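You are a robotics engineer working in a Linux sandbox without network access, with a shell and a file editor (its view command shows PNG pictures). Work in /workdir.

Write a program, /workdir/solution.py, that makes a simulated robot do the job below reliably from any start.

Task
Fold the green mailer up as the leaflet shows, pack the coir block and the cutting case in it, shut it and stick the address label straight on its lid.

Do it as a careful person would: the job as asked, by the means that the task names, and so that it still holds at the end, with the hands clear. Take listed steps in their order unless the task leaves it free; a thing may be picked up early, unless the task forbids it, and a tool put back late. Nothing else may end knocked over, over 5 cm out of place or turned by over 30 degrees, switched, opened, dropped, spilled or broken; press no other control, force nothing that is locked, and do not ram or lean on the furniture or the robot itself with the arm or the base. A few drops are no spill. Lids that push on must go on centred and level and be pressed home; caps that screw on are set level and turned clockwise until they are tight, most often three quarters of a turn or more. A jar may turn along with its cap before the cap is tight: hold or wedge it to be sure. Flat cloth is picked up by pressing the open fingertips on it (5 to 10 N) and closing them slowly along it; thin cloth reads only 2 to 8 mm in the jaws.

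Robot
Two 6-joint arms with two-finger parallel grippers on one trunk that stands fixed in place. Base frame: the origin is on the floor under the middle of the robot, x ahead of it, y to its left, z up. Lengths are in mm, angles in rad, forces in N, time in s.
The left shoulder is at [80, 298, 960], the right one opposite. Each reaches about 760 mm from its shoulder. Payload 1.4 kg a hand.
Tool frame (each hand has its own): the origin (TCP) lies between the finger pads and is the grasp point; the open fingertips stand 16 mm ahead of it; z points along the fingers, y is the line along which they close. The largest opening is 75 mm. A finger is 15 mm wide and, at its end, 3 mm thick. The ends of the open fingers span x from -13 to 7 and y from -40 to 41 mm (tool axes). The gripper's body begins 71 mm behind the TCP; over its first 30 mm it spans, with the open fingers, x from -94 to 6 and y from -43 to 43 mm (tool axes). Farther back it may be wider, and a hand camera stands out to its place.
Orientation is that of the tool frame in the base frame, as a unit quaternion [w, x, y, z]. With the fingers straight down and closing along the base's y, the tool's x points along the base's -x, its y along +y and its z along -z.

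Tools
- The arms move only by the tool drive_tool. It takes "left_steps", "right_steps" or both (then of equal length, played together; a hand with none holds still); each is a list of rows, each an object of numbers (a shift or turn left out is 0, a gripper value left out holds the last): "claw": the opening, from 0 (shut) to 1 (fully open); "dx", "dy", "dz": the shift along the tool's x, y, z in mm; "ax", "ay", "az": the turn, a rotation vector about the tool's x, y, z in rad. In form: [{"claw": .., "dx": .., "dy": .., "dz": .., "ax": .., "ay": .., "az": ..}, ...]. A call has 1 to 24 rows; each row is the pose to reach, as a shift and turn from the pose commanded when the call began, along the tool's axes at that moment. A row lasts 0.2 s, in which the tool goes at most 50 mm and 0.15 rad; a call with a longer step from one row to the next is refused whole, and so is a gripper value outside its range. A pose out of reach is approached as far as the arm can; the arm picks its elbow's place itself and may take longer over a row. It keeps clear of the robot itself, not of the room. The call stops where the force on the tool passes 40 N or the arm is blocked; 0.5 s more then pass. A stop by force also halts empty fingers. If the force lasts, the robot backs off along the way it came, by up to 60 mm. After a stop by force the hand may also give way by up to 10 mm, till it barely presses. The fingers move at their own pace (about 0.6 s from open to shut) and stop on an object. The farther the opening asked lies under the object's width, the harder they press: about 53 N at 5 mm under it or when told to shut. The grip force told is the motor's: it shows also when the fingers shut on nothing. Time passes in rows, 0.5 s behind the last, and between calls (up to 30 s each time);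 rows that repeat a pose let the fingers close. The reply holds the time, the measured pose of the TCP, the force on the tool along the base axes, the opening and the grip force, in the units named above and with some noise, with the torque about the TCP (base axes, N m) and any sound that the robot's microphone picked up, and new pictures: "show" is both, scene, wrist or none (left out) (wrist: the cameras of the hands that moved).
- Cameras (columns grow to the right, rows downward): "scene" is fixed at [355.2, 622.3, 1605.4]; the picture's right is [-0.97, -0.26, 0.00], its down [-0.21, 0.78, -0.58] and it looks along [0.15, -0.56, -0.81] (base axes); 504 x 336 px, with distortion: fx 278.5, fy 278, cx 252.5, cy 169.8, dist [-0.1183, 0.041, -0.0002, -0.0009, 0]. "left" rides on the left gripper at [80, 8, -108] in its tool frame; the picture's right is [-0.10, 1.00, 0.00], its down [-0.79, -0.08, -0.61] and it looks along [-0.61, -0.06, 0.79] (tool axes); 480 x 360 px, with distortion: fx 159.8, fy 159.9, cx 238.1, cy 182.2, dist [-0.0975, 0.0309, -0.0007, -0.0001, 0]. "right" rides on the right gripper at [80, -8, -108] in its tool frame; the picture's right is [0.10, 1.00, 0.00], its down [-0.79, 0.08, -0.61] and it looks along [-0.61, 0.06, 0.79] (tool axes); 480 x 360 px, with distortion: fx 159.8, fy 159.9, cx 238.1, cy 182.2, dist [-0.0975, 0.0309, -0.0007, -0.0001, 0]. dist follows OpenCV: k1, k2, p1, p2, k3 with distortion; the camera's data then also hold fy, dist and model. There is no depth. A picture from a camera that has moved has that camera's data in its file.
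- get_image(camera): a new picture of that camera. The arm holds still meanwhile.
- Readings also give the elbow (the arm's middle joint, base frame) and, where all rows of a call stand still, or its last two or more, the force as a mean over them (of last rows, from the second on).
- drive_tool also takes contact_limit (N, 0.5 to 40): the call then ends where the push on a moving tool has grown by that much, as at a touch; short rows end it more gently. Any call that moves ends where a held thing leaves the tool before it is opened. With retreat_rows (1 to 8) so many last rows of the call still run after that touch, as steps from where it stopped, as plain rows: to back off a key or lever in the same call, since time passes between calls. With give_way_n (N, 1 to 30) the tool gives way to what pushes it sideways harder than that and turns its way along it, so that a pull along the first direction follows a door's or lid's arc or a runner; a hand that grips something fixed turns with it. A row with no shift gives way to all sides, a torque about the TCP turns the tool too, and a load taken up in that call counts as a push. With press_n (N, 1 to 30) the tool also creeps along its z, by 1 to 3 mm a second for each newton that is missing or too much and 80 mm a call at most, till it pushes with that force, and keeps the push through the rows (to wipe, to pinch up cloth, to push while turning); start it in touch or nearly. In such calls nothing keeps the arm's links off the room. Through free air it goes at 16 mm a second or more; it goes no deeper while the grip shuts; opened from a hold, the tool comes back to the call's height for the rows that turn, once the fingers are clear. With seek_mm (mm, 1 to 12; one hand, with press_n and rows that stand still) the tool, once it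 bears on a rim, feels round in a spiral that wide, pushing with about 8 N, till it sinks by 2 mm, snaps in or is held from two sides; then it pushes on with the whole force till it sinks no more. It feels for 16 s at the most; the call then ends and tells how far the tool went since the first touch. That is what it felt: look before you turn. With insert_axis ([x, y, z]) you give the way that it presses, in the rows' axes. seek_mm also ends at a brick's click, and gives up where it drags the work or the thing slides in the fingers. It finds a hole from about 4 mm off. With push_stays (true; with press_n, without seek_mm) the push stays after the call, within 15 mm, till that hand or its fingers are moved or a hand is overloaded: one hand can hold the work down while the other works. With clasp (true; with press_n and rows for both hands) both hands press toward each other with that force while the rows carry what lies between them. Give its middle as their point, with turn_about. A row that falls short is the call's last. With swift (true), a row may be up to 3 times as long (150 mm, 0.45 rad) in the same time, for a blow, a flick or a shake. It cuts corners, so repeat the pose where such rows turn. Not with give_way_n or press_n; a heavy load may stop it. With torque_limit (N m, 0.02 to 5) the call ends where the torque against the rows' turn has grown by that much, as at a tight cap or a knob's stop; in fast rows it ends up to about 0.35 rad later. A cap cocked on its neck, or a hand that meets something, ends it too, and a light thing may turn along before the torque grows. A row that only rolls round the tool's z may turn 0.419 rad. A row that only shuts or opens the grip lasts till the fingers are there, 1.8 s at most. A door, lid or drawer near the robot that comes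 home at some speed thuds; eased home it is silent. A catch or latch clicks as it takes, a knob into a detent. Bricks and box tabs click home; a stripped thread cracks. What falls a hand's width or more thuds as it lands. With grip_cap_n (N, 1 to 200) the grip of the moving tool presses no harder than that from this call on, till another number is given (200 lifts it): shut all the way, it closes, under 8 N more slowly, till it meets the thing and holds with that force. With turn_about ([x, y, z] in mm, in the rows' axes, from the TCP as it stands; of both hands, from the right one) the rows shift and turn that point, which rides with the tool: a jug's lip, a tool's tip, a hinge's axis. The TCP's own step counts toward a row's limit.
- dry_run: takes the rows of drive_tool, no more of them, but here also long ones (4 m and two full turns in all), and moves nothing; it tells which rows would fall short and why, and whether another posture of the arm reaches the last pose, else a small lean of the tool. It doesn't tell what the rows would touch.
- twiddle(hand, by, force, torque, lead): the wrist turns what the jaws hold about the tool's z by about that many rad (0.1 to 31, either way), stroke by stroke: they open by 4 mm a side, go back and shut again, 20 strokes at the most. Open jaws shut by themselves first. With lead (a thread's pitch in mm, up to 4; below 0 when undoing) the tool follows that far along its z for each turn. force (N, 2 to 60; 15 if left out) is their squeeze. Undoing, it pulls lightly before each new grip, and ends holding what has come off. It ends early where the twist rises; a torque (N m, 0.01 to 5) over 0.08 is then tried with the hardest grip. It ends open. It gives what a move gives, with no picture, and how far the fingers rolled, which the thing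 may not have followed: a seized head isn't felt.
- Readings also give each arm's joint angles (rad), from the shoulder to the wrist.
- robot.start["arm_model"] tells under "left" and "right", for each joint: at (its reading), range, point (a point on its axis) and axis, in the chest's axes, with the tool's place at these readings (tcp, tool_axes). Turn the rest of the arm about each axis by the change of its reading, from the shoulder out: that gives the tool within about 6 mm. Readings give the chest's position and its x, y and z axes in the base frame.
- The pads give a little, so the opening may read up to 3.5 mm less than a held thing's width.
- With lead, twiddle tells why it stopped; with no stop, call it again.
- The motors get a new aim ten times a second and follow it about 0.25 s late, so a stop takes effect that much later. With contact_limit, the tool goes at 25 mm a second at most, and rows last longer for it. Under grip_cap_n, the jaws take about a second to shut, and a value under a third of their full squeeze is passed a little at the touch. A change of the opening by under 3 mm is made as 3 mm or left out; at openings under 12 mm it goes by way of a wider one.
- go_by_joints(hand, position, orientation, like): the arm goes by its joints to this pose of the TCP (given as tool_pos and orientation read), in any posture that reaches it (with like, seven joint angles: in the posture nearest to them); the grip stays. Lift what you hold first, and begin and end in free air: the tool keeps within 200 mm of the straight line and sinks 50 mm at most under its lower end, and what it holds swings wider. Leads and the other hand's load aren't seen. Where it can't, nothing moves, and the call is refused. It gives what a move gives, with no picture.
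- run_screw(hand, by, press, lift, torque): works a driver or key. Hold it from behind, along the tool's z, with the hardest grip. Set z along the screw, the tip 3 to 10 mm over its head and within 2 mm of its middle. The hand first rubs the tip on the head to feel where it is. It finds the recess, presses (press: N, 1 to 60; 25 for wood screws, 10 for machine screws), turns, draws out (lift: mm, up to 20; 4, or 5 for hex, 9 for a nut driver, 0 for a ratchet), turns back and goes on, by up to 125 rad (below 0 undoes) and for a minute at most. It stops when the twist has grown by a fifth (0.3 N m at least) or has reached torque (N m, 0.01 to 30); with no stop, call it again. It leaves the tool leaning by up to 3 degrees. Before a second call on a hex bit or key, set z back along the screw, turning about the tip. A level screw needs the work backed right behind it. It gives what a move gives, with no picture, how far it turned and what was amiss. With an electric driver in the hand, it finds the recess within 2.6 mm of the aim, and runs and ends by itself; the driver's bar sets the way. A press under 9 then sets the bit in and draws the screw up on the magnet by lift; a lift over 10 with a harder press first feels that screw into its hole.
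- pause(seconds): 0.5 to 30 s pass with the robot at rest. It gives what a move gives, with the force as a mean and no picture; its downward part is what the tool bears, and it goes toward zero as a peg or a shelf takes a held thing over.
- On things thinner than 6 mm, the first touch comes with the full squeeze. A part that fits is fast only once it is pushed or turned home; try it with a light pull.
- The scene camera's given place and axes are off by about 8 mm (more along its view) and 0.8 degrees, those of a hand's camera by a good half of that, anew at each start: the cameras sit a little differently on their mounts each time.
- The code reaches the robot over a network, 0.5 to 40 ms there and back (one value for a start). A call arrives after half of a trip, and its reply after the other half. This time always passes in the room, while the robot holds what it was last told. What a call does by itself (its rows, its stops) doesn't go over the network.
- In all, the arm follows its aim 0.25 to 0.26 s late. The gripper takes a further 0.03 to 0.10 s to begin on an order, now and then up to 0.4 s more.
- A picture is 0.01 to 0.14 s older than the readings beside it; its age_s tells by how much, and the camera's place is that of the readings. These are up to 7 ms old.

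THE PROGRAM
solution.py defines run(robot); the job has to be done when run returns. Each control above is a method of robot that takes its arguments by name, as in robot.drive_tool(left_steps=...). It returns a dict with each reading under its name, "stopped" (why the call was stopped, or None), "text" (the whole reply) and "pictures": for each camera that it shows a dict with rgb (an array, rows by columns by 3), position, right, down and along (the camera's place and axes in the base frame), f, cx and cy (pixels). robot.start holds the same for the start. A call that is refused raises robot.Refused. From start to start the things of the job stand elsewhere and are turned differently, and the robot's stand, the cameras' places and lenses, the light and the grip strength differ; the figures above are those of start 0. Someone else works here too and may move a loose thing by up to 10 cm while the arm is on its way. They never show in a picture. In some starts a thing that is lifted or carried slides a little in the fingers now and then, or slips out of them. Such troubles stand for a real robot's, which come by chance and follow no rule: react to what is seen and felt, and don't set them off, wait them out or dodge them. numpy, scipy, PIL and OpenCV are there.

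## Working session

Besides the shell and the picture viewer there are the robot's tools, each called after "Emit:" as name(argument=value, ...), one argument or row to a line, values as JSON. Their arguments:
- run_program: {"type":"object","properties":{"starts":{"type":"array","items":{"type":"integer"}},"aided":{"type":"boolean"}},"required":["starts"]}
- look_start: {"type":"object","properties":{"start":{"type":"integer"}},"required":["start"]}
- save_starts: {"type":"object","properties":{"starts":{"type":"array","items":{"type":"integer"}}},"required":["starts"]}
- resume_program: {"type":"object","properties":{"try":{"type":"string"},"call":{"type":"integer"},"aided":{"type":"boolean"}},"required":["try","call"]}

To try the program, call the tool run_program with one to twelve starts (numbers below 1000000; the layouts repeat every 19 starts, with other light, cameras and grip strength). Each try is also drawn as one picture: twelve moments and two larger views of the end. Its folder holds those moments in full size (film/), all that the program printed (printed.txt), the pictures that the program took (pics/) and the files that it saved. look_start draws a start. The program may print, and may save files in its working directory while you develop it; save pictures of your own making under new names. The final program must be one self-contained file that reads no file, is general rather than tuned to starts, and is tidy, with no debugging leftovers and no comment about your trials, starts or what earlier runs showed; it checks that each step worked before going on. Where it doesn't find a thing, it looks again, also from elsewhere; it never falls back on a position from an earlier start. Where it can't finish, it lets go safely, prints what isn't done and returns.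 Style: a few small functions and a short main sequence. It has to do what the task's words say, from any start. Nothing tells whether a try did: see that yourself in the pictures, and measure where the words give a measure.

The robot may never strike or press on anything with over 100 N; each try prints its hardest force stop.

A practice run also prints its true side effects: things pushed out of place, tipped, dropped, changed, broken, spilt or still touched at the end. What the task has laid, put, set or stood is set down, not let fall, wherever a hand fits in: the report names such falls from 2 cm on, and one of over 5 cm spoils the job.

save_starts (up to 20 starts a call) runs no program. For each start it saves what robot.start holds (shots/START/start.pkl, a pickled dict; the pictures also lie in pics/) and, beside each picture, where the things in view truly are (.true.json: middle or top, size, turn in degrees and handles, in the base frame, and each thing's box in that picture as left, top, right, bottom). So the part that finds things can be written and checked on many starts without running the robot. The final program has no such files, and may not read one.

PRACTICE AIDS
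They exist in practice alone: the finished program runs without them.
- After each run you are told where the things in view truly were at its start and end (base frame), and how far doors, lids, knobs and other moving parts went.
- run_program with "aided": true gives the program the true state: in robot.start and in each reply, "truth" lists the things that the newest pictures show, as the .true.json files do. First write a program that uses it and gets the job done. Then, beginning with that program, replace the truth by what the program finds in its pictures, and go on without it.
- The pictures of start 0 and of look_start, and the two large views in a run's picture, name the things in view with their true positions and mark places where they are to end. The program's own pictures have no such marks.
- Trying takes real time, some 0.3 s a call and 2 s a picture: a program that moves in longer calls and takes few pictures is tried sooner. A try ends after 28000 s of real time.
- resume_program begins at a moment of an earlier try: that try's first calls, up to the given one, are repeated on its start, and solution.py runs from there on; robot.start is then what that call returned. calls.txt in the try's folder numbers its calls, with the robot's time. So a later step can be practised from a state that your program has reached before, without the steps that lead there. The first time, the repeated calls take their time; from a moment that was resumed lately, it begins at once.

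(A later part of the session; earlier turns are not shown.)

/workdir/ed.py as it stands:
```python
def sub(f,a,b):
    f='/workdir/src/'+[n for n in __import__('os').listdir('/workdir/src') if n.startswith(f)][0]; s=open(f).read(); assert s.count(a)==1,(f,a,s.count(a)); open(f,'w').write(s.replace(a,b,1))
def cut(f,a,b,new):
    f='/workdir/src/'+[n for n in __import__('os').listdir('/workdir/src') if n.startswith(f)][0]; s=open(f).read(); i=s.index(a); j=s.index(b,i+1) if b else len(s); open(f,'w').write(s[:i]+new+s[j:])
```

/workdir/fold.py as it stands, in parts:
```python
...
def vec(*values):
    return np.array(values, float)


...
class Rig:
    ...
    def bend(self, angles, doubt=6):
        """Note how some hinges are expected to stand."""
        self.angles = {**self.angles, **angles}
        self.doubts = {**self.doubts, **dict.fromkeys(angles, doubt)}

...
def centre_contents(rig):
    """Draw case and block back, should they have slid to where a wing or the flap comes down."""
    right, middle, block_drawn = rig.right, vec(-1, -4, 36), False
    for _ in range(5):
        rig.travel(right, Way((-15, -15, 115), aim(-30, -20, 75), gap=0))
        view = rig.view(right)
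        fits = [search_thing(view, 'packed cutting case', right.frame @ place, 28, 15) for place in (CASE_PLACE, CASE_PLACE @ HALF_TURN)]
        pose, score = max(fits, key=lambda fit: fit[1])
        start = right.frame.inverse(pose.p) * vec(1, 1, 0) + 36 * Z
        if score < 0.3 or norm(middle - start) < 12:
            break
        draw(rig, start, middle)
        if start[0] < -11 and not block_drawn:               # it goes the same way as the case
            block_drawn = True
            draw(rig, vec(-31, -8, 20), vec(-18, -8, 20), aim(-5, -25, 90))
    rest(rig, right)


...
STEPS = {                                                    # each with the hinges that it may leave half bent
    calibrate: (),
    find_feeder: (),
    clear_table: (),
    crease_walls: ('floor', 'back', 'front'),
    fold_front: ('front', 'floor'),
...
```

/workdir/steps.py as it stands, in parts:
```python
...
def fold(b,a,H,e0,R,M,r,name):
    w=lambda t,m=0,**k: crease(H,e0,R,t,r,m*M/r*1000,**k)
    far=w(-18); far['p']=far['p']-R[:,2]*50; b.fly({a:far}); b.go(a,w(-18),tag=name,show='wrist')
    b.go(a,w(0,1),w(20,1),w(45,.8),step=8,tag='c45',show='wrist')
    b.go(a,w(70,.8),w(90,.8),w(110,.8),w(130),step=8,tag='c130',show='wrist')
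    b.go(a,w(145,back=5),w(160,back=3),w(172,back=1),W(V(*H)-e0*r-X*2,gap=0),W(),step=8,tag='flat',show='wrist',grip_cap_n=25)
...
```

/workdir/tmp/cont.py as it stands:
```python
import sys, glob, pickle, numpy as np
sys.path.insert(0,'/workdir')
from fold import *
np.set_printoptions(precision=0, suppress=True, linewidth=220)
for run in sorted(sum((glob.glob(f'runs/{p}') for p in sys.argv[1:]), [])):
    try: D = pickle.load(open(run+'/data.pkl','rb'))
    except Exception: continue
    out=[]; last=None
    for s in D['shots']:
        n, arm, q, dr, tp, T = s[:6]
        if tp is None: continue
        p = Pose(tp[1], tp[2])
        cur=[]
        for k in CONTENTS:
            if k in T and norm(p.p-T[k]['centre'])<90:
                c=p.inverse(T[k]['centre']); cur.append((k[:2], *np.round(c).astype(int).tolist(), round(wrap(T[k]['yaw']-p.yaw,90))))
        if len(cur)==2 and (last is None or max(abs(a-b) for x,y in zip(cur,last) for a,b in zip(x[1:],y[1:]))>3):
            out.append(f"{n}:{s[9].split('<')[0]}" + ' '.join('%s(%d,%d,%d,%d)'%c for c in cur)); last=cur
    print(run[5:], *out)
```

```bash
cd /workdir; ./lg 108_start57 '===== turn_for_shutting' '===== shut_lid' 60 | grep -vE 'fold_wing|options'; python3 tmp/cont.py '108_*'; sed -n 1,90p sim.py
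```

```text
===== turn_for_shutting call 291 846s
293 LOOK take_wall l 0.91/131 [426 166   2] -104.2 tilt [0.2 1. ] err [0.9 1.6] -0.3 lid:-3/-2
294 take_wall l [-5 92 30] d [1 1 1] 
295 pinch l [-5 92 30] d [1 0 1] w 8.7 
   spot turn_for_shutting<run [445.  10.] 2 edge 336
297 carry l [59 27 31] d [0 3 2] w 8.7 
299 LOOK take_lid r 0.86/99 [447  11   0] 1.6 tilt [ 0.4 -0.6] err [0.5 0.7] 0.4 lid:-3/-2
300 take_lid r [ 54 -60 108] d [-2  1  1] 
301 pinch r [ 54 -60 108] d [-2  1  0] w 2.2 
302 take_lid r [ 51 -60 108] d [0 1 1] w 2.2 
303 let_go l [-52  92  95] d [-2 -2  0] 
314 pinch l [ 52  54 108] d [-5 -2 -5] w 6.8 
315 let_go r [  51 -127  160] d [-1 -1 -2] 
325 let_go r [  42 -109  151] d [ 2 -1  1] 
327 LOOK review r 0.96/112 [439   5  -2] 2.7 tilt [-0.1  0.2] err [-0.3  0.5] 0.4 Lwing:172/172 Rwing:60/92
===== centre_contents call 328 1030s
330 THING packed cutting case [421. -43.] 90 0.11 err [  0.8 -44.6] 2.6
330 THING packed cutting case [422.   9.] -93 0.49 err [2.2 6.6] 0.4
331 draw r [-17   5  52] d [-3 -1 -2] |  coir[-15  -6  11] cutt[-19  -1  28] Lwing:172 @[440   4] 2.3
332 draw r [-1 -4 61] d [ 3 -4 -1] |  coir[-15  -5  11] cutt[ 4 -9 28] Lwing:172 Rwing:92 @[440   4] 2.3
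333 draw r [-31  -8  52] d [ 0 -2 -1] |  coir[-15  -5  12] cutt[ 4 -9 28] Lwing:172 @[440   4] 2.3
334 draw r [-18  -8  61] d [ 4 -1  1] |  coir[-8 -5 12] cutt[12 -7 28] Lwing:172 Rwing:92 @[440   4] 2.3
336 THING packed cutting case [431.   3.] 77 -0.08 err [-20.6   5.8] -12.3
336 THING packed cutting case [454.   1.] -91 0.28 err [2.2 3.6] -0.4
===== shut_lid call 337 1085s
108_start57 293:lookco(0,-10,11,0) cu(2,-9,28,7) 299:lookco(-14,-6,12,-7) cu(-19,-2,29,-5) 336:centre_contentsco(-8,-5,11,-7) cu(12,-7,28,-3) 352:lookco(-11,-3,13,-8) cu(8,-7,30,-4)
#!/usr/bin/env python3
"""offline rehearsal: sim.py layouts [from-step] [-v]; perfect perception, random joint offsets; reports tight margins"""
import sys,pickle,json,os; sys.path.insert(0,'/workdir')
import fold
from fold import *
from scipy.spatial import ConvexHull
np.set_printoptions(precision=1,suppress=True,linewidth=200)
EDGE=[338,285,240,295,325,295,325,384,290,270,240,290,334,345,275,225,315,280,245]
def box(x,y,h): return np.array([(a,b,-c) for a in x for b in y for c in h],float)
NAMES='tip+ fin+ tip- fin- plate motor cam stalk wrist fore'.split()
def hand(a,q,w):
    out=[]
    for g in (1,-1):
        f=lambda h,x,t: box((x,5),(g*w/2,g*(w/2+t)),(h,))
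        out+=[np.vstack([f(0,-6,2.5),f(22,-24,5.5)]),np.vstack([f(22,-24,5.5),f(45,-48,15),f(65,-72,23),f(77,-95,23)])]
    out+=[box((-98,6),(-43,43),(77,100)),box((-72,-16),(-28,28),(100,225)),box((65,100),(-18,18),(112,152)),box((-16,70),(-5,5),(130,140))]
    p,R,P,A=forward(a.side,q+a.offset); Hs=[p+H@R.T for H in out]
    def ring(c,n):
        e=unit(np.cross(n,(.3,.5,.8))); f=np.cross(n,e); return np.array([c+32*(e*cos(t)+f*sin(t)) for t in range(0,360,45)])
    cube=lambda c,r: c+r*np.array([(x,y,z) for x in(-1,1) for y in(-1,1) for z in(-1,1)])
    Hs+=[np.vstack([ring(P[4]+A[4]*25,A[4]),ring(P[4]-A[4]*98,A[4])]),np.vstack([cube(P[3],28),cube(P[2],28)])]
    return [H+a.shift for H in Hs]
def dense(H):
    i,j=np.triu_indices(len(H),1); return np.vstack([H[i]+(H[j]-H[i])*t for t in (0,.33,.67,1)])
def dist(P,E): return (P@E[:,:3].T+E[:,3]).max(1).min()
def caller():
    f=sys._getframe(2); n=[]
    while f and len(n)<2:
        if f.f_code.co_name not in('play','move','go','travel_to_joints','<listcomp>'): n.append(f'{f.f_code.co_name}:{f.f_lineno}')
        f=f.f_back
    return '<'.join(n)
V='-v' in sys.argv; args=[a for a in sys.argv[1:] if a!='-v']; ON=[False]; WORST={}
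def play(rig,plans,**k):
    N=len(next(iter(plans.values()))); who=caller(); rep={}
    def note(k,v,tag=''): rep[k]=min(rep.get(k,(1e9,'')),(v,tag))
    if ON[0]:
      fix=rig.fixtures(); card=card_points(rig.left.frame,rig.angles); pan=panel_at(FACES)[card[:,2]>742]; card=card[card[:,2]>742]
      for i in list(range(0,N,3))+[N-1]:
        st={a:(plans[a][i][0],plans[a][i][3]) if a in plans else (a.wanted,a.gap) for a in rig.arms}; H={a:hand(a,*st[a]) for a in st}
        for a in plans:
            E=[ConvexHull(h).equations for h in H[a]]; O=np.vstack([dense(h) for h in H[rig.other(a)]]); n=a.name[0]
            note('gap',min(dist(O,e) for e in E)); note(n+'slack',slack(st[a][0]),f'j{np.minimum(st[a][0]-LOWEST,HIGHEST-st[a][0]).argmin()}'); note(n+'trunk',trunk_room(a.side,st[a][0]))
            note(n+'low',min(h[:,2].min() for h in H[a][4:])-735)
            for nm,e in zip(NAMES,E):
                note(n+'fix',dist(fix,e),nm)
                if len(card) and (not a.holds or nm[:3] not in('tip','fin')) and nm[:3]!='tip': d=(card@e[:,:3].T+e[:,3]).max(1); note(n+'card',d.min()-1.5,nm+'/'+list(PANELS)[pan[d.argmin()]])
      lim=dict(gap=25,slack=3,trunk=15,low=15,fix=12,card=6 if V else -99)
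      bad={k:v for k,v in rep.items() if v[0]<lim[k if k=='gap' else k[1:]]}
      if V: print('  ',who,N,*[f'{k}={v[0]:.0f}{v[1]}' for k,v in bad.items()])
      for k,v in bad.items(): WORST.setdefault((who,k),[]).append(f'{LAY}:{v[0]:.0f}{v[1]}')
    for a,p in plans.items():
        for row in p: a.command(*row)
        a.q=a.sent=a.wanted; a.drift=np.zeros(6); a.width=max(a.gap,8 if 'wing' in who or 'lock' in who else 2)
Rig.play=play; Rig.pause=lambda *a:None; Rig.look=lambda *a,**k:None; Rig.view=lambda *a:None; fold.check_held=lambda *a:None
TH={}
fold.search_thing=lambda v,name,*a:(TH[name],1)
_sd=fold.set_down
def sd(rig,name,pose,grip): _sd(rig,name,pose,grip); TH[name]=pose
fold.set_down=sd
_bs=fold.best_spot; SP=[]
def bs(*a,**k): r=_bs(*a,**k); SP.append(f'{r.p[0]:.0f},{r.p[1]:.0f},{r.yaw:.0f}'); return r
fold.best_spot=bs
if os.path.exists('/workdir/simhooks.py'): exec(open('/workdir/simhooks.py').read())
class Fake: pass
for LAY in (range(19) if args[0]=='all' else map(int,args[0].split(','))):
    r=Fake(); r.start=pickle.load(open(f'/workdir/shots/{LAY}/start.pkl','rb')); rig=Rig(r); T={}
    for c in('left','right','scene'):
        j=json.load(open(f'/workdir/shots/{LAY}/pics/000_{c}.true.json')); T.update({t['name']:t for t in (j['things'] if isinstance(j,dict) else j)})
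    lid=[8,-17,54,4,-71,6,15,10,9,59,-32,-4,-170,151,-55,4,-31,15,-2][LAY]; rig.put_mailer(flat(*T['green mailer']['centre'][:2],lid)); rig.edge=EDGE[LAY]; rig.end=525 if LAY==17 else 600
    for k in CONTENTS: TH[k]=flat(*T[k]['centre'][:2],T[k]['yaw'])
    t=T['address label']; TH['label']=flat(*t['centre'][:2],t['yaw']+90,75); rng=np.random.default_rng(LAY+int(os.environ.get('SEED',0))*100); SP.clear()
    for a in rig.arms:
        a.offset=rng.normal(size=6)*vec(.01,.01,.01,.055,.03,.045)*float(os.environ.get('OFF',1)); m=vec(450,150*a.side,800); a.shift=m-forward(a.side,backward(a.side,m,aim())+a.offset)[0]
    ON[0]=False; [rest(rig,a) for a in rig.arms]
    try:
        for s in list(STEPS)[1:int(os.environ.get("UPTO",99))]:
            ON[0]|=len(args)<2 or s.__name__==args[1]; s(rig)
    except Trouble as e:
        import traceback; print(LAY,'TROUBLE',e,[f'{f.name}:{f.lineno}' for f in traceback.extract_tb(e.__traceback__)[1:4]])
    if V or os.environ.get('SP'): print(LAY,EDGE[LAY],*SP)
if not V:
    for k,v in WORST.items(): print(*k,*v[:9])
```

```bash
cd /workdir; for r in runs/107_* runs/105_* runs/104_*; do sed -n '/===== centre_case/,/===== shut_lid/p' $r/log.txt | grep THING | sed -E 's/.*\] (-?[0-9]+) (-?[0-9.]+) err (.*)/\2 \3/' | tr '\n' '|' | sed "s|^|${r:5} |"; echo; done | grep '|' | cut -c1-150; cat simhooks.py
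```

```text
107_start39 -0.13 [-0.2 -1.5] 0.1|0.24 [-0.6  4.5] -0.0|
107_start44 -0.18 [ 1.1 -1.2] -1.2|0.21 [0.1 4.8] -1.7|
107_start46 0.56 [2.1 8.4] 1.6|0.12 [-4.5  9.4] -8.3|
107_start47 0.61 [3.  9.4] -1.9|0.11 [ 2.6 10.4] -4.9|0.51 [6.  9.4] 1.6|0.05 [-12.2  12.4] -16.9|
107_start50 0.46 [1.7 8.6] 0.8|0.04 [-3.5  9.6] -9.4|
107_start51 -0.2 [-0.5 -5.5] -1.0|0.18 [-0.3  0.7] -1.4|
107_start52 0.51 [1.8 4.9] 2.0|0.09 [-5.6  4.9] -8.7|
107_start54 0.44 [4.8 4.6] 3.9|0.01 [-2.2  7. ] -8.1|
107_start55 0.45 [2.1 1.8] 1.1|0.07 [-3.3  2.8] -7.8|
107_start56 -0.0 [-1.4 -5. ] -1.6|0.44 [-0.8  1. ] -2.2|
107_start57 -0.1 [-3.2 -3.1] -0.9|0.32 [-3.6  2.3] -1.1|
107_start59 -0.05 [-1.9 -0.3] -1.2|0.38 [-0.9  6.3] -2.6|
105_start32 -0.09 [-0.5 -4.7] -0.8|0.42 [2.3 1.5] 0.4|
105_start38 -0.01 [-2.4 -3.7] -0.4|0.48 [0.6 3.3] -0.3|
105_start40 -0.21 [ 13.7 -40.1] 13.7|0.18 [1.3 6.5] 0.3|
105_start42 0.24 [1.9 5.7] 4.0|-0.09 [-5.1  9.7] -12.2|
105_start48 0.44 [1.6 1.8] 1.1|0.05 [-4.8 -0.8] -8.6|
105_start49 0.52 [1.4 5.2] 3.1|0.05 [-5.2  6.6] -9.4|
105_start53 0.49 [-1.8  5.8] -1.4|0.08 [-6.  7.] -8.0|
105_start62 0.33 [0.9 3.4] 2.0|-0.04 [-6.9  1. ] -5.9|
104_start21 -0.05 [0.3 0.2] -0.6|0.32 [-0.1  7.8] -1.3|
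104_start25 -0.06 [ 0.7 -0.7] -0.5|0.34 [-0.1  5.7] 1.5|
104_start28 0.45 [3.5 7. ] 1.0|0.08 [-3.5  8. ] -9.8|
104_start32 0.05 [-32.5 -15.3] 35.5|0.27 [-8.1 -3.7] 0.6|
104_start35 0.3 [3.2 3.8] 3.9|-0.05 [-5.4  1.8] -10.0|
104_start37 -0.03 [ 2.7 -3.7] 5.4|0.47 [1.9 5.7] -0.6|
104_start40 -0.24 [0.8 0.3] -3.0|0.14 [2.8 6.5] -0.4|
104_start41 0.53 [2.6 2.3] 2.5|0.11 [-7.4  2.3] -8.0|
104_start43 0.54 [3.6 7.4] 2.3|0.11 [-6.8  8.8] -11.1|
104_start45 -0.01 [ 0.1 -2.7] 0.0|0.45 [1.7 7.1] -1.8|
Rig.heard=property(lambda s:'click',lambda s,v:None)
def _pinch(rig,arm,part,t=2): rig.go(arm,Way(gap=0),Way()); arm.holds=part
fold.pinch=_pinch
def sd(rig,name,grip,pose): _sd(rig,name,grip,pose); TH[name]=pose
fold.set_down=sd
fold.search_thing=lambda v,name,g,*a:(TH.get(name,g),1)
_pl=fold.plan_label
fold.label_offset=lambda *a: Pose(NIL,np.eye(3))
def pl(rig,label):
    r=_pl(rig,label); SP.append(str(list(r.__dict__.values()))); right=rig.right; grip,lifts=r.peeling(); box=cKDTree(card_points(right.frame,rig.angles))
    if os.environ.get('LAB'): print(LAY,label.p[:2].round(),round(label.yaw),'box',right.frame.p[:2].round(),round(right.frame.yaw),SP[-1],np.array([ease(rig,right,w,label) for w in (grip,behind(grip,35),lifts[2],lifts[-1])]+[ease(rig,right,w,right.frame@r.place) for w in (r.laying(),behind(r.laying(30),45))]+[clearance(right.spheres(right.joints(label(grip.p),label.R@grip.R),20),box).min()]).round())
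    return r
fold.plan_label=pl
_li=fold.look_inside
def li(rig,name,place): _li(rig,name,place); return None
fold.look_inside=li
fold.check_seat=lambda *a:None
CNT=[0]
def st(v,name,g,*a):
    if name=='packed cutting case':
        CNT[0]+=1; k=(CNT[0]-1)//2%3
        return Pose(g(vec((24,-20,0)[k],0,0)),g.R),1
    return TH.get(name,g),1
fold.search_thing=st
```

```bash
cd /workdir; cat > tmp/e.py <<'EOF'
from ed import *
sub('8p', "if score < 0.3 or norm(middle", "if score < 0.1 or norm(middle")
sub('8p', "vec(-18, -8, 20)", "vec(-14, -8, 20)")
EOF
PYTHONPATH=. python3 tmp/e.py; cat >> simhooks.py <<'EOF'
_sl=fold.shut_lid
def sl(rig):
    try: _sl(rig)
    except Trouble as e:
        if 'stay shut' not in str(e): raise
        rig.bend({'lid': 91, 'flap': 88}, 1)
fold.STEPS={(sl if k is _sl else k):v for k,v in fold.STEPS.items()}; STEPS=fold.STEPS
EOF
./b 'show=("peel",)'; ./sim.py all 2>&1 | grep -E 'TROUBLE|draw' | cut -c1-200; cat src/8q_label.py
```

```text
# ---------------------------------------------------------------- the label

LID_TOP = 61
DABBING = aim(-12, 22, 55)


@dataclass
class LabelHold:
    """How the right hand takes the label: at its left (1) or right (-1) free corner, and how it is turned."""
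    corner: int
    heading: float
    roll: float
    pitch: float
    flip: float                                              # the label's turn on the lid

    @property
    def place(self):
        return Pose(LID_TOP * Z, turn(Z, self.flip))

    def way(self, pitch, z=0, **more):
        return Way(vec(-25, (42 - 3 * sin(self.heading) ** 2) * self.corner, z), turn(Z, self.heading) @ aim(pitch - 90, 0, self.roll), **more)

    def laying(self, z=5, **more):
        return self.way(13 + abs(self.heading) / 8, z, **more)

    def hanging(self, z):
        """The label's pose while it hangs from the fingers, which are at a height."""
        way = self.laying(0)
        R = turn(unit(np.cross(way.p, Z)), 10) @ turn(np.cross(Z, way.R[:, 2]) / norm(way.R[:2, 2]), 13 + abs(self.heading) / 8)
        return Pose(way.p + z * Z - R @ way.p, R)

    def peeling(self, outer=0, deeper=0):
        """The grip, and waypoints that lift the label off from there, its short edge first."""
        grip = self.way(self.pitch, gap=30 + self.pitch / 6)
        grip.p += outer * vec(-0.4, self.corner, 0) + deeper * (grip.R[:, 2] - Z)
        lifts = ((1, 0, 5, 8), (2, 1, 10, 18), (4, 2, 16, 28), (6, 4, 24, 26), (10, 6, 36, 15), (12, 12, 52, 0), (8, 16, 70, 0))
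        return grip, [Way(grip.p + vec(u, -self.corner * v, z + self.pitch / 6),
                          grip.R @ turn(Z, roll * self.corner * cos(self.heading))) for u, v, z, roll in lifts]

    def pinning(self, z):
        """The left fingertips over the label's far side."""
        return Way(self.place((22, -10 * self.corner, z)), DABBING)


def plan_label(rig, label):
    """The hold with which the right arm best reaches both the feeder and the lid."""
    left, right = rig.arms
    box = cKDTree(card_points(right.frame, rig.angles))

    def spheres(arm, way, frame):
        return arm.spheres(arm.joints(frame(way.p), frame.R @ way.R), 20)

    def merit(hold):
        grip, lifts = hold.peeling()
        spare = [ease(rig, right, way, label) for way in (grip, behind(grip, 35), lifts[2], lifts[-1])]
        lids = [right.frame @ hold.place @ Pose(NIL, turn(Z, skew)) for skew in (-8, 8)]
        spare += [ease(rig, right, way, *lids) for way in (hold.laying(), behind(hold.laying(), 20))]
        spare += [clearance(spheres(right, way, label), box).min() / 2 + 4 for way in (grip, lifts[2])]
        between = spheres(left, hold.pinning(0), right.frame)[:, None] - spheres(right, hold.laying(), right.frame @ hold.place)
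        spare.append((norm(between, axis=2) - RADII[:, None] - RADII)[len(HAND):].min() / 6 - 2)
        return 2 * min(*spare, 6) - abs(hold.heading + 5 * hold.corner) / 30 - hold.pitch / 6 - hold.flip / 180

    options = product((-1, 1), range(-15, 91, 15), (-90, 90), (15, 22, 30, 38, 45), (0, 180))
    return max((LabelHold(corner, -corner * skew, *rest) for corner, skew, *rest in options), key=merit)


def peel(rig, label, grip, lifts):
    """Raise the label's corner with the lower finger, pinch it and lift; if it clings to the feeder, let it go again."""
    right, upward = rig.right, grip.R[:, 1] * np.sign(grip.R[2, 1])
    pinched = Way(grip.p - 5 * grip.R[2, 2] * Z, gap=0)
    rig.go(right, behind(grip, 30), grip, Way(pinched.p + upward * grip.gap / 2), frame=label, step=10)
    rig.go(right, pinched, Way(), Way(), frame=label, step=5, grip_cap_n=200)
    rig.go(right, *lifts[:5], Way(), Way(), frame=label, step=4)
    if right.lag[2] < -15:
        rig.go(right, lifts[1], pinched, grip, Way(), behind(grip, 35), frame=label, step=6)
        return False
    rig.go(right, *lifts[5:], frame=label, step=6)
    return True


def label_on_feeder(rig, height):
    """The label's pose as the right hand sees it from a height above its last place, or None."""
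    right, label = rig.right, rig.things['label']
    over = ROOM.inverse(label.p) + 30 * unit((label.p - shoulder(right.side)) * vec(1, 1, 0)) + height * Z
    rig.travel(right, Way(over, outstretched(right, label.p)), ROOM)
    label, score = search_thing(rig.view(right), 'label', label, 40, 30)
    return label if score > 0.45 else None


def take_label(rig):
    """Peel the label off its feeder by a corner."""
    right = rig.right
    right.holds = None
    label = label_on_feeder(rig, 90) or find_thing(rig, 'label') and label_on_feeder(rig, 90)
    if label is None:
        raise Trouble('the label could not be made out')
    rig.things['label'], rig.feeder = label, feeder_points(label)
    rig.label_hold = plan_label(rig, label)
    tries = [rig.label_hold.peeling(outer, 2 * (rig.tries % 3)) for outer in (0, 4, 7)]
    rig.travel(right, behind(tries[0][0], 35), label)
    rig.settle(right)
    for grip, lifts in tries:
        if peel(rig, label, grip, lifts):
            right.holds, right.grasped = 'label', 0
            return
    raise Trouble('the label did not come off the feeder')


def label_offset(view, expected):
    """How the label lies in its own plane, relative to where it is expected."""
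    view.pose = ROOM @ expected.inverse @ view.pose
    pose, score = search_thing(view, 'label on green', ROOM, 24, 35)
    if score < 0.45:
        raise Trouble('the label was not seen over the lid')
    return ROOM.inverse @ pose


OVER_LID = Way(vec(75, -8, 140), aim(-25, 25, 60), gap=0)


def lay_label(rig, hold):
    """Set the label straight over the lid and lower it; return the frame in which the hand then is."""
    left, right = rig.arms
    frame = levelled(right.frame) @ hold.place
    rig.travel(right, hold.laying(80), frame)
    rig.travel(left, OVER_LID)
    for _ in range(2):
        rig.go(right, hold.laying(72), hold.laying(64), frame=frame, step=6)
        offset = label_offset(rig.look(left), frame @ hold.hanging(64))
        frame = levelled(left.frame) @ hold.place @ offset.inverse
    with suppress(Trouble):                                  # from here on the label sticks
        rig.go(right, hold.laying(64), hold.laying(8), frame=frame, step=6)
        offset = label_offset(rig.look(left), frame @ Pose(2 * Z, np.eye(3)))
        better = levelled(left.frame) @ hold.place @ offset.inverse
        if norm((better.p - frame.p)[:2]) > 8 or abs(wrap(better.yaw - frame.yaw)) > 2.5:
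            frame = better
            rig.go(right, hold.laying(8), frame=frame, step=6)
            rig.look(left)
    return frame


def dab(point, force=6):
    return [Way(point + 20 * Z), *touch_down(point + Z)[1:], Way(push=-force * Z), Way(push=-force * Z)]


def leave_label(rig, hold, frame):
    """Open the right fingers and draw them out from under the label's corner, backwards if the arm can."""
    right, way = rig.right, hold.laying(7, gap=8)
    right.holds = None
    with suppress(Trouble):
        rig.go(right, way, Way(), frame=frame)
    exits = [unit(share * hold.corner * Y - way.R[:, 2]) for share in (0, 1, 4)]
    out = max(exits, key=lambda out: min(ease(rig, right, Way(way.p + 30 * out, way.R), frame), 2))
    for shift in (15 * out, 28 * out, 36 * out + 10 * Z):
        with suppress(Trouble):
            rig.go(right, Way(way.p + shift), frame=frame, step=5)


def stick_label(rig):
    """Lay the label on the lid, pin it with the left fingertips and let go."""
    left = rig.left
    if rig.right.holds != 'label' or label_on_feeder(rig, 170):
        take_label(rig)
    hold = rig.label_hold
    frame = lay_label(rig, hold)
    with suppress(Trouble):
        rig.go(rig.right, hold.laying(), frame=frame, step=4)
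        rig.go(left, hold.pinning(45))
        rig.go(left, *dab(hold.pinning(0).p), Way(push=-3 * Z), frame=levelled(left.frame))
    leave_label(rig, hold, frame)


def smooth_label(rig):
    """Dab the label down all over, and see that it lies straight."""
    left, place = rig.left, rig.label_hold.place
    lift_off(rig, left, 30)
    rig.travel(left, Way((40, 110, 150), DABBING, gap=0))
    rest(rig, rig.right)
    for u, v in ((0, 0), (25, -38), (25, 38), (0, 38), (0, -38), (-25, 0), (-25, -38), (-25, 38)):
        with suppress(Trouble):
            rig.go(left, *dab(vec(u, v, 0)), Way(), Way(vec(u, v, 20)), frame=levelled(left.frame) @ place)
    rig.travel(left, OVER_LID)
    offset = label_offset(rig.look(left), levelled(left.frame) @ place)
    rest(rig, left)
    if abs(offset.yaw) > 5:
        print('Not done: the label is not straight')
```

```bash
cd /workdir; for r in runs/107_*; do echo "== $r"; grep -E 'TROUBLE|!!' $r/log.txt | cut -c1-150; done
```

```text
== runs/107_start39
205 !! heard: click
248 !! heard: click
== runs/107_start44
182 !! stopped in row 3 (right hand): the held thing left the tool; the commanded pose is now the measured one left_tool_pos [423.4, 255.6, 931.8] lef
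189 !! stopped in row 3 (right hand): the force on the tool passed its limit at 40 N (the readings are from after the stop); the commanded pose is now
196 !! heard: click
238 !! heard: click
282 !! stopped in row 18 (left hand): the held thing left the tool; the commanded pose is now the measured one left_tool_pos [461.5, 315.4, 772.0] lef
TROUBLE stopped in row 18 (left hand): the held thing left the tool; the commanded pose is now the measured one pack_case:1596 pack:1582 fetch:1563 br
== runs/107_start46
179 !! heard: click
220 !! stopped in row 3 (left hand): the held thing left the tool; the commanded pose is now the measured one left_tool_pos [458.2, 163.7, 767.1] left
223 !! heard: click
== runs/107_start47
79 !! stopped in row 9 (left hand): the held thing left the tool; the commanded pose is now the measured one left_tool_pos [434.9, 403.0, 786.5] left_
TROUBLE stopped in row 9 (left hand): the held thing left the tool; the commanded pose is now the measured one clear_table:1048 park:1027 bring:1003 g
212 !! heard: click
254 !! heard: click
277 !! stopped in row 1 (left hand): the held thing left the tool; the commanded pose is now the measured one left_tool_pos [366.9, 503.1, 785.4] left
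TROUBLE stopped in row 1 (left hand): the held thing left the tool; the commanded pose is now the measured one pack_block:1592 pack:1582 fetch:1563 br
278 !! stopped in row 6 (left hand): the force on the tool changed by as much as was asked; the commanded pose now lies on the row's line, as far alon
TROUBLE the lid did not stay shut shut_lid:1812
TROUBLE the lid did not stay shut shut_lid:1812
TROUBLE the lid did not stay shut shut_lid:1812
TROUBLE the label was not seen over the lid stick_label:1980 lay_label:1944 label_offset:2188 label_offset:1929
== runs/107_start50
217 !! heard: click
259 !! heard: click
== runs/107_start51
207 !! stopped in row 3 (right hand): the force on the tool passed its limit at 40 N (the readings are from after the stop); the commanded pose is now
214 !! heard: click
256 !! heard: click
== runs/107_start52
211 !! heard: click
253 !! heard: click
296 !! stopped in row 9 (left hand): the held thing left the tool; the commanded pose is now the measured one left_tool_pos [457.6, 418.6, 774.0] left
TROUBLE stopped in row 9 (left hand): the held thing left the tool; the commanded pose is now the measured one pack_case:1596 pack:1582 fetch:1563 bri
== runs/107_start54
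78 !! stopped in row 3 (left hand): the held thing left the tool; the commanded pose is now the measured one left_tool_pos [598.6, 290.1, 786.5] left_
TROUBLE stopped in row 3 (left hand): the held thing left the tool; the commanded pose is now the measured one clear_table:1048 park:1027 bring:1001 g
79 !! stopped in row 2 (left hand): the force on the tool changed by as much as was asked; the commanded pose now lies on the row's line, as far along
223 !! heard: click
266 !! heard: click
== runs/107_start55
204 !! heard: click
243 !! heard: click
TROUBLE the label was not seen over the lid stick_label:1980 lay_label:1944 label_offset:2188 label_offset:1929
== runs/107_start56
197 !! heard: click
239 !! heard: click
== runs/107_start57
195 !! heard: click
235 !! stopped in row 3 (left hand): the held thing left the tool; the commanded pose is now the measured one left_tool_pos [461.7, 177.8, 781.3] left
238 !! heard: click
== runs/107_start59
TROUBLE the front wall is not in the right hand crease_walls:1210 take_front:1186 pinch:1077
220 !! heard: click stopped in row 3 (right hand): the force on the tool passed its limit at 40 N (the readings are from after the stop); the commande
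264 !! heard: click
```

```bash
cd /workdir; ./build final; wc solution.py; cp solution.py final_v1.py
```

```text
 2101 12072 93379 solution.py
```

Emit:
run_program(
  starts=[63,64,65,66,67,68,69,70,71,72,73,74],
)

```text
start 63: the program ran to its end; ended at 856 s after 406 calls; force stops 0; side effects: none; picture: runs/109_start63/film.png
truly, at the start (base frame, mm): green mailer middle [459.0, 78.0, 736.0], turned -75.0 degrees; coir block middle [420.0, 384.0, 743.0], turned 107.0 degrees; green mailer inside top [463.0, 79.0, 738.0], turned -75.0 degrees; cutting case middle [588.0, 373.0, 743.0], turned -63.0 degrees; address label middle [423.0, -266.0, 810.0], turned -103.0 degrees; green mailer left inner wall middle [409.0, 261.0, 736.0], turned to -0.0 degrees (shut 90.0, open 0.0); green mailer left wall top middle [417.0, 231.0, 736.0], turned to -0.0 degrees (shut 90.0, open 0.0); green mailer left front ear middle [352.0, 168.0, 736.0], turned to -0.0 degrees (shut 90.0, open 0.0); green mailer left outer wall middle [426.0, 199.0, 736.0], turned to -0.0 degrees (shut 90.0, open 0.0); green mailer right front ear middle [412.0, -54.0, 736.0], turned to -0.0 degrees (shut 90.0, open 0.0); green mailer front wall middle [381.0, 57.0, 736.0], turned to 0.0 degrees (shut 90.0, open 0.0); green mailer left back ear middle [505.0, 210.0, 736.0], turned to 0.0 degrees (shut 90.0, open 0.0); green mailer right outer wall middle [492.0, -43.0, 736.0], turned to -0.0 degrees (shut 90.0, open 0.0); green mailer right wall top middle [501.0, -75.0, 736.0], turned to -0.0 degrees (shut 90.0, open 0.0); green mailer right inner wall middle [509.0, -106.0, 736.0], turned to -0.0 degrees (shut 90.0, open 0.0); green mailer left lid wing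 middle [586.0, 222.0, 736.0], turned to 0.0 degrees (shut 90.0, open 0.0)
truly, at the end (base frame, mm): green mailer inside top [508.0, -68.0, 738.0], turned -87.0 degrees; address label middle [501.0, -69.0, 795.0], turned -86.0 degrees; label feeder middle [473.0, -276.0, 772.0], turned -105.0 degrees; green mailer right wall top middle [508.0, -161.0, 796.0], turned to 89.2 degrees (shut 90.0, open 0.0); green mailer right outer wall middle [508.0, -165.0, 766.0], turned to 89.5 degrees (shut 90.0, open 0.0); green mailer right inner wall middle [508.0, -157.0, 767.0], turned to 90.1 degrees (shut 90.0, open 0.0); green mailer right lid wing middle [509.0, -152.0, 772.0], turned to 92.5 degrees (shut 90.0, open 0.0); green mailer front wall middle [452.0, -71.0, 766.0], turned to 89.3 degrees (shut 90.0, open 0.0); green mailer tuck flap middle [455.0, -71.0, 765.0], turned to 88.1 degrees (shut 90.0, open 0.0); green mailer lid middle [504.0, -69.0, 793.0], turned to 91.5 degrees (shut 90.0, open 0.0)
truly, parts that move: green mailer left inner wall turns from 90 (shut) to 0 (open) degrees: -0 at the start, -3.6 to 109.8 on the way, 92.7 at the end; green mailer left wall top turns from 90 (shut) to 0 (open) degrees: -0 at the start, -3.8 to 99.3 on the way, 86.6 at the end; green mailer left front ear turns from 90 (shut) to 0 (open) degrees: -0 at the start, -29.2 to 154.3 on the way, 89.4 at the end; green mailer left outer wall turns from 90 (shut) to 0 (open) degrees: -0 at the start, -4.7 to 90.4 on the way, 89.5 at the end; green mailer right front ear turns from 90 (shut) to 0 (open) degrees: -0 at the start, -29.2 to 151.8 on the way, 89.4 at the end; green mailer front wall turns from 90 (shut) to 0 (open) degrees: 0 at the start, 0 to 149 on the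 way, 89.3 at the end; green mailer left back ear turns from 90 (shut) to 0 (open) degrees: 0 at the start, -1.1 to 156.2 on the way, 89.5 at the end; green mailer right outer wall turns from 90 (shut) to 0 (open) degrees: -0 at the start, -0.6 to 90.4 on the way, 89.5 at the end
stick_label: the label was not seen over the lid

start 64: the program ran to its end; ended at 812 s after 388 calls; force stops 0; side effects: none; picture: runs/109_start64/film.png
truly, at the start (base frame, mm): green mailer middle [480.0, 72.0, 736.0], turned -80.0 degrees; coir block middle [536.0, 462.0, 743.0], turned 24.0 degrees; green mailer inside top [484.0, 72.0, 738.0], turned -80.0 degrees; cutting case middle [569.0, 329.0, 743.0], turned 177.0 degrees; address label middle [472.0, -315.0, 810.0], turned -74.0 degrees; green mailer left front ear middle [382.0, 171.0, 736.0], turned to -0.0 degrees (shut 90.0, open 0.0); green mailer left inner wall middle [448.0, 259.0, 736.0], turned to -0.0 degrees (shut 90.0, open 0.0); green mailer left wall top middle [453.0, 228.0, 736.0], turned to -0.0 degrees (shut 90.0, open 0.0); green mailer left outer wall middle [459.0, 195.0, 736.0], turned to -0.0 degrees (shut 90.0, open 0.0); green mailer front wall middle [401.0, 58.0, 736.0], turned to -0.0 degrees (shut 90.0, open 0.0); green mailer right front ear middle [421.0, -55.0, 736.0], turned to -0.0 degrees (shut 90.0, open 0.0); green mailer left back ear middle [539.0, 198.0, 736.0], turned to 0.0 degrees (shut 90.0, open 0.0); green mailer back wall middle [560.0, 85.0, 736.0], turned to -0.0 degrees (shut 90.0, open 0.0); green mailer right outer wall middle [502.0, -52.0, 736.0], turned to -0.0 degrees (shut 90.0, open 0.0); green mailer right wall top middle [507.0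, -84.0, 736.0], turned to -0.0 degrees (shut 90.0, open 0.0); green mailer right inner wall middle [513.0, -116.0, 736.0], turned to -0.0 degrees (shut 90.0, open 0.0)
truly, at the end (base frame, mm): green mailer inside top [500.0, -68.0, 738.0], turned -91.0 degrees; address label middle [495.0, -70.0, 795.0], turned -89.0 degrees; label feeder middle [519.0, -302.0, 772.0], turned -74.0 degrees; green mailer right wall top middle [495.0, -161.0, 796.0], turned to 88.0 degrees (shut 90.0, open 0.0); green mailer right front ear middle [465.0, -160.0, 765.0], turned to 89.4 degrees (shut 90.0, open 0.0); green mailer right outer wall middle [495.0, -164.0, 766.0], turned to 89.5 degrees (shut 90.0, open 0.0); green mailer right inner wall middle [495.0, -157.0, 767.0], turned to 91.3 degrees (shut 90.0, open 0.0); green mailer right lid wing middle [496.0, -152.0, 772.0], turned to 92.4 degrees (shut 90.0, open 0.0); green mailer front wall middle [444.0, -67.0, 766.0], turned to 89.3 degrees (shut 90.0, open 0.0); green mailer tuck flap middle [447.0, -67.0, 765.0], turned to 88.1 degrees (shut 90.0, open 0.0); green mailer lid middle [497.0, -68.0, 793.0], turned to 91.4 degrees (shut 90.0, open 0.0)
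truly, parts that move: green mailer left front ear turns from 90 (shut) to 0 (open) degrees: -0 at the start, -29.3 to 152.2 on the way, 89.4 at the end; green mailer left inner wall turns from 90 (shut) to 0 (open) degrees: -0 at the start, -2.8 to 109.2 on the way, 92.6 at the end; green mailer left wall top turns from 90 (shut) to 0 (open) degrees: -0 at the start, -4.5 to 99.2 on the way, 86.7 at the end; green mailer left outer wall turns from 90 (shut) to 0 (open) degrees: -0 at the start, -5.1 to 90.4 on the way, 89.5 at the end; green mailer front wall turns from 90 (shut) to 0 (open) degrees: -0 at the start, -0 to 149.1 on the way, 89.3 at the end; green mailer right front ear turns from 90 (shut) to 0 (open) degrees: -0 at the start, -29.3 to 153.2 on the way, 89.4 at the end; green mailer left back ear turns from 90 (shut) to 0 (open) degrees: 0 at the start, -1.1 to 157.6 on the way, 89.5 at the end; green mailer back wall turns from 90 (shut) to 0 (open) degrees: -0 at the start, -0 to 91.3 on the way, 91.2 at the end

start 65: the program ran to its end; ended at 797 s after 381 calls; force stops 0; side effects: none; picture: runs/109_start65/film.png
truly, at the start (base frame, mm): green mailer middle [422.0, 158.0, 736.0], turned -81.0 degrees; coir block middle [365.0, 491.0, 743.0], turned 52.0 degrees; green mailer inside top [426.0, 158.0, 738.0], turned -81.0 degrees; cutting case middle [599.0, 391.0, 743.0], turned 122.0 degrees; address label middle [529.0, -189.0, 810.0], turned -125.0 degrees; green mailer right front ear middle [361.0, 32.0, 736.0], turned to -0.0 degrees (shut 90.0, open 0.0); green mailer front wall middle [342.0, 145.0, 736.0], turned to 0.0 degrees (shut 90.0, open 0.0); green mailer right outer wall middle [441.0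, 34.0, 736.0], turned to -0.0 degrees (shut 90.0, open 0.0); green mailer right wall top middle [447.0, 1.0, 736.0], turned to -0.0 degrees (shut 90.0, open 0.0); green mailer left front ear middle [325.0, 259.0, 736.0], turned to -0.0 degrees (shut 90.0, open 0.0); green mailer right inner wall middle [452.0, -30.0, 736.0], turned to -0.0 degrees (shut 90.0, open 0.0); green mailer left inner wall middle [392.0, 346.0, 736.0], turned to -0.0 degrees (shut 90.0, open 0.0); green mailer left wall top middle [397.0, 314.0, 736.0], turned to -0.0 degrees (shut 90.0, open 0.0); green mailer left outer wall middle [402.0, 282.0, 736.0], turned to -0.0 degrees (shut 90.0, open 0.0); green mailer right back ear middle [518.0, 57.0, 736.0], turned to 0.0 degrees (shut 90.0, open 0.0); green mailer left back ear middle [482.0, 284.0, 736.0], turned to 0.0 degrees (shut 90.0, open 0.0)
truly, at the end (base frame, mm): green mailer inside top [490.0, -16.0, 738.0], turned -87.0 degrees; address label middle [484.0, -16.0, 795.0], turned -88.0 degrees; label feeder middle [569.0, -217.0, 772.0], turned -125.0 degrees; green mailer right wall top middle [491.0, -109.0, 796.0], turned to 84.1 degrees (shut 90.0, open 0.0); green mailer right front ear middle [462.0, -110.0, 765.0], turned to 89.4 degrees (shut 90.0, open 0.0); green mailer right outer wall middle [491.0, -112.0, 766.0], turned to 89.6 degrees (shut 90.0, open 0.0); green mailer left wall top middle [482.0, 76.0, 796.0], turned to 87.1 degrees (shut 90.0, open 0.0); green mailer right inner wall middle [491.0, -105.0, 768.0], turned to 95.2 degrees (shut 90.0, open 0.0); green mailer right lid wing middle [492.0, -100.0, 772.0], turned to 92.5 degrees (shut 90.0, open 0.0); green mailer left front ear middle [453.0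, 75.0, 765.0], turned to 89.4 degrees (shut 90.0, open 0.0); green mailer left outer wall middle [482.0, 79.0, 766.0], turned to 89.5 degrees (shut 90.0, open 0.0); green mailer left inner wall middle [482.0, 72.0, 767.0], turned to 92.2 degrees (shut 90.0, open 0.0)
truly, parts that move: green mailer right front ear turns from 90 (shut) to 0 (open) degrees: -0 at the start, -32.6 to 153.3 on the way, 89.4 at the end; green mailer front wall turns from 90 (shut) to 0 (open) degrees: 0 at the start, 0 to 149.8 on the way, 89.3 at the end; green mailer right outer wall turns from 90 (shut) to 0 (open) degrees: -0 at the start, -1 to 90.4 on the way, 89.6 at the end; green mailer right wall top turns from 90 (shut) to 0 (open) degrees: -0 at the start, -0.1 to 98.4 on the way, 84.1 at the end; green mailer left front ear turns from 90 (shut) to 0 (open) degrees: -0 at the start, -32.6 to 154.2 on the way, 89.4 at the end; green mailer right inner wall turns from 90 (shut) to 0 (open) degrees: -0 at the start, -0 to 111 on the way, 95.2 at the end; green mailer left inner wall turns from 90 (shut) to 0 (open) degrees: -0 at the start, -4.4 to 110.2 on the way, 92.2 at the end; green mailer left wall top turns from 90 (shut) to 0 (open) degrees: -0 at the start, -4.6 to 99.1 on the way, 87.1 at the end

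start 66: the program ran to its end; ended at 858 s after 410 calls; force stops 0; side effects: none; picture: runs/109_start66/film.png
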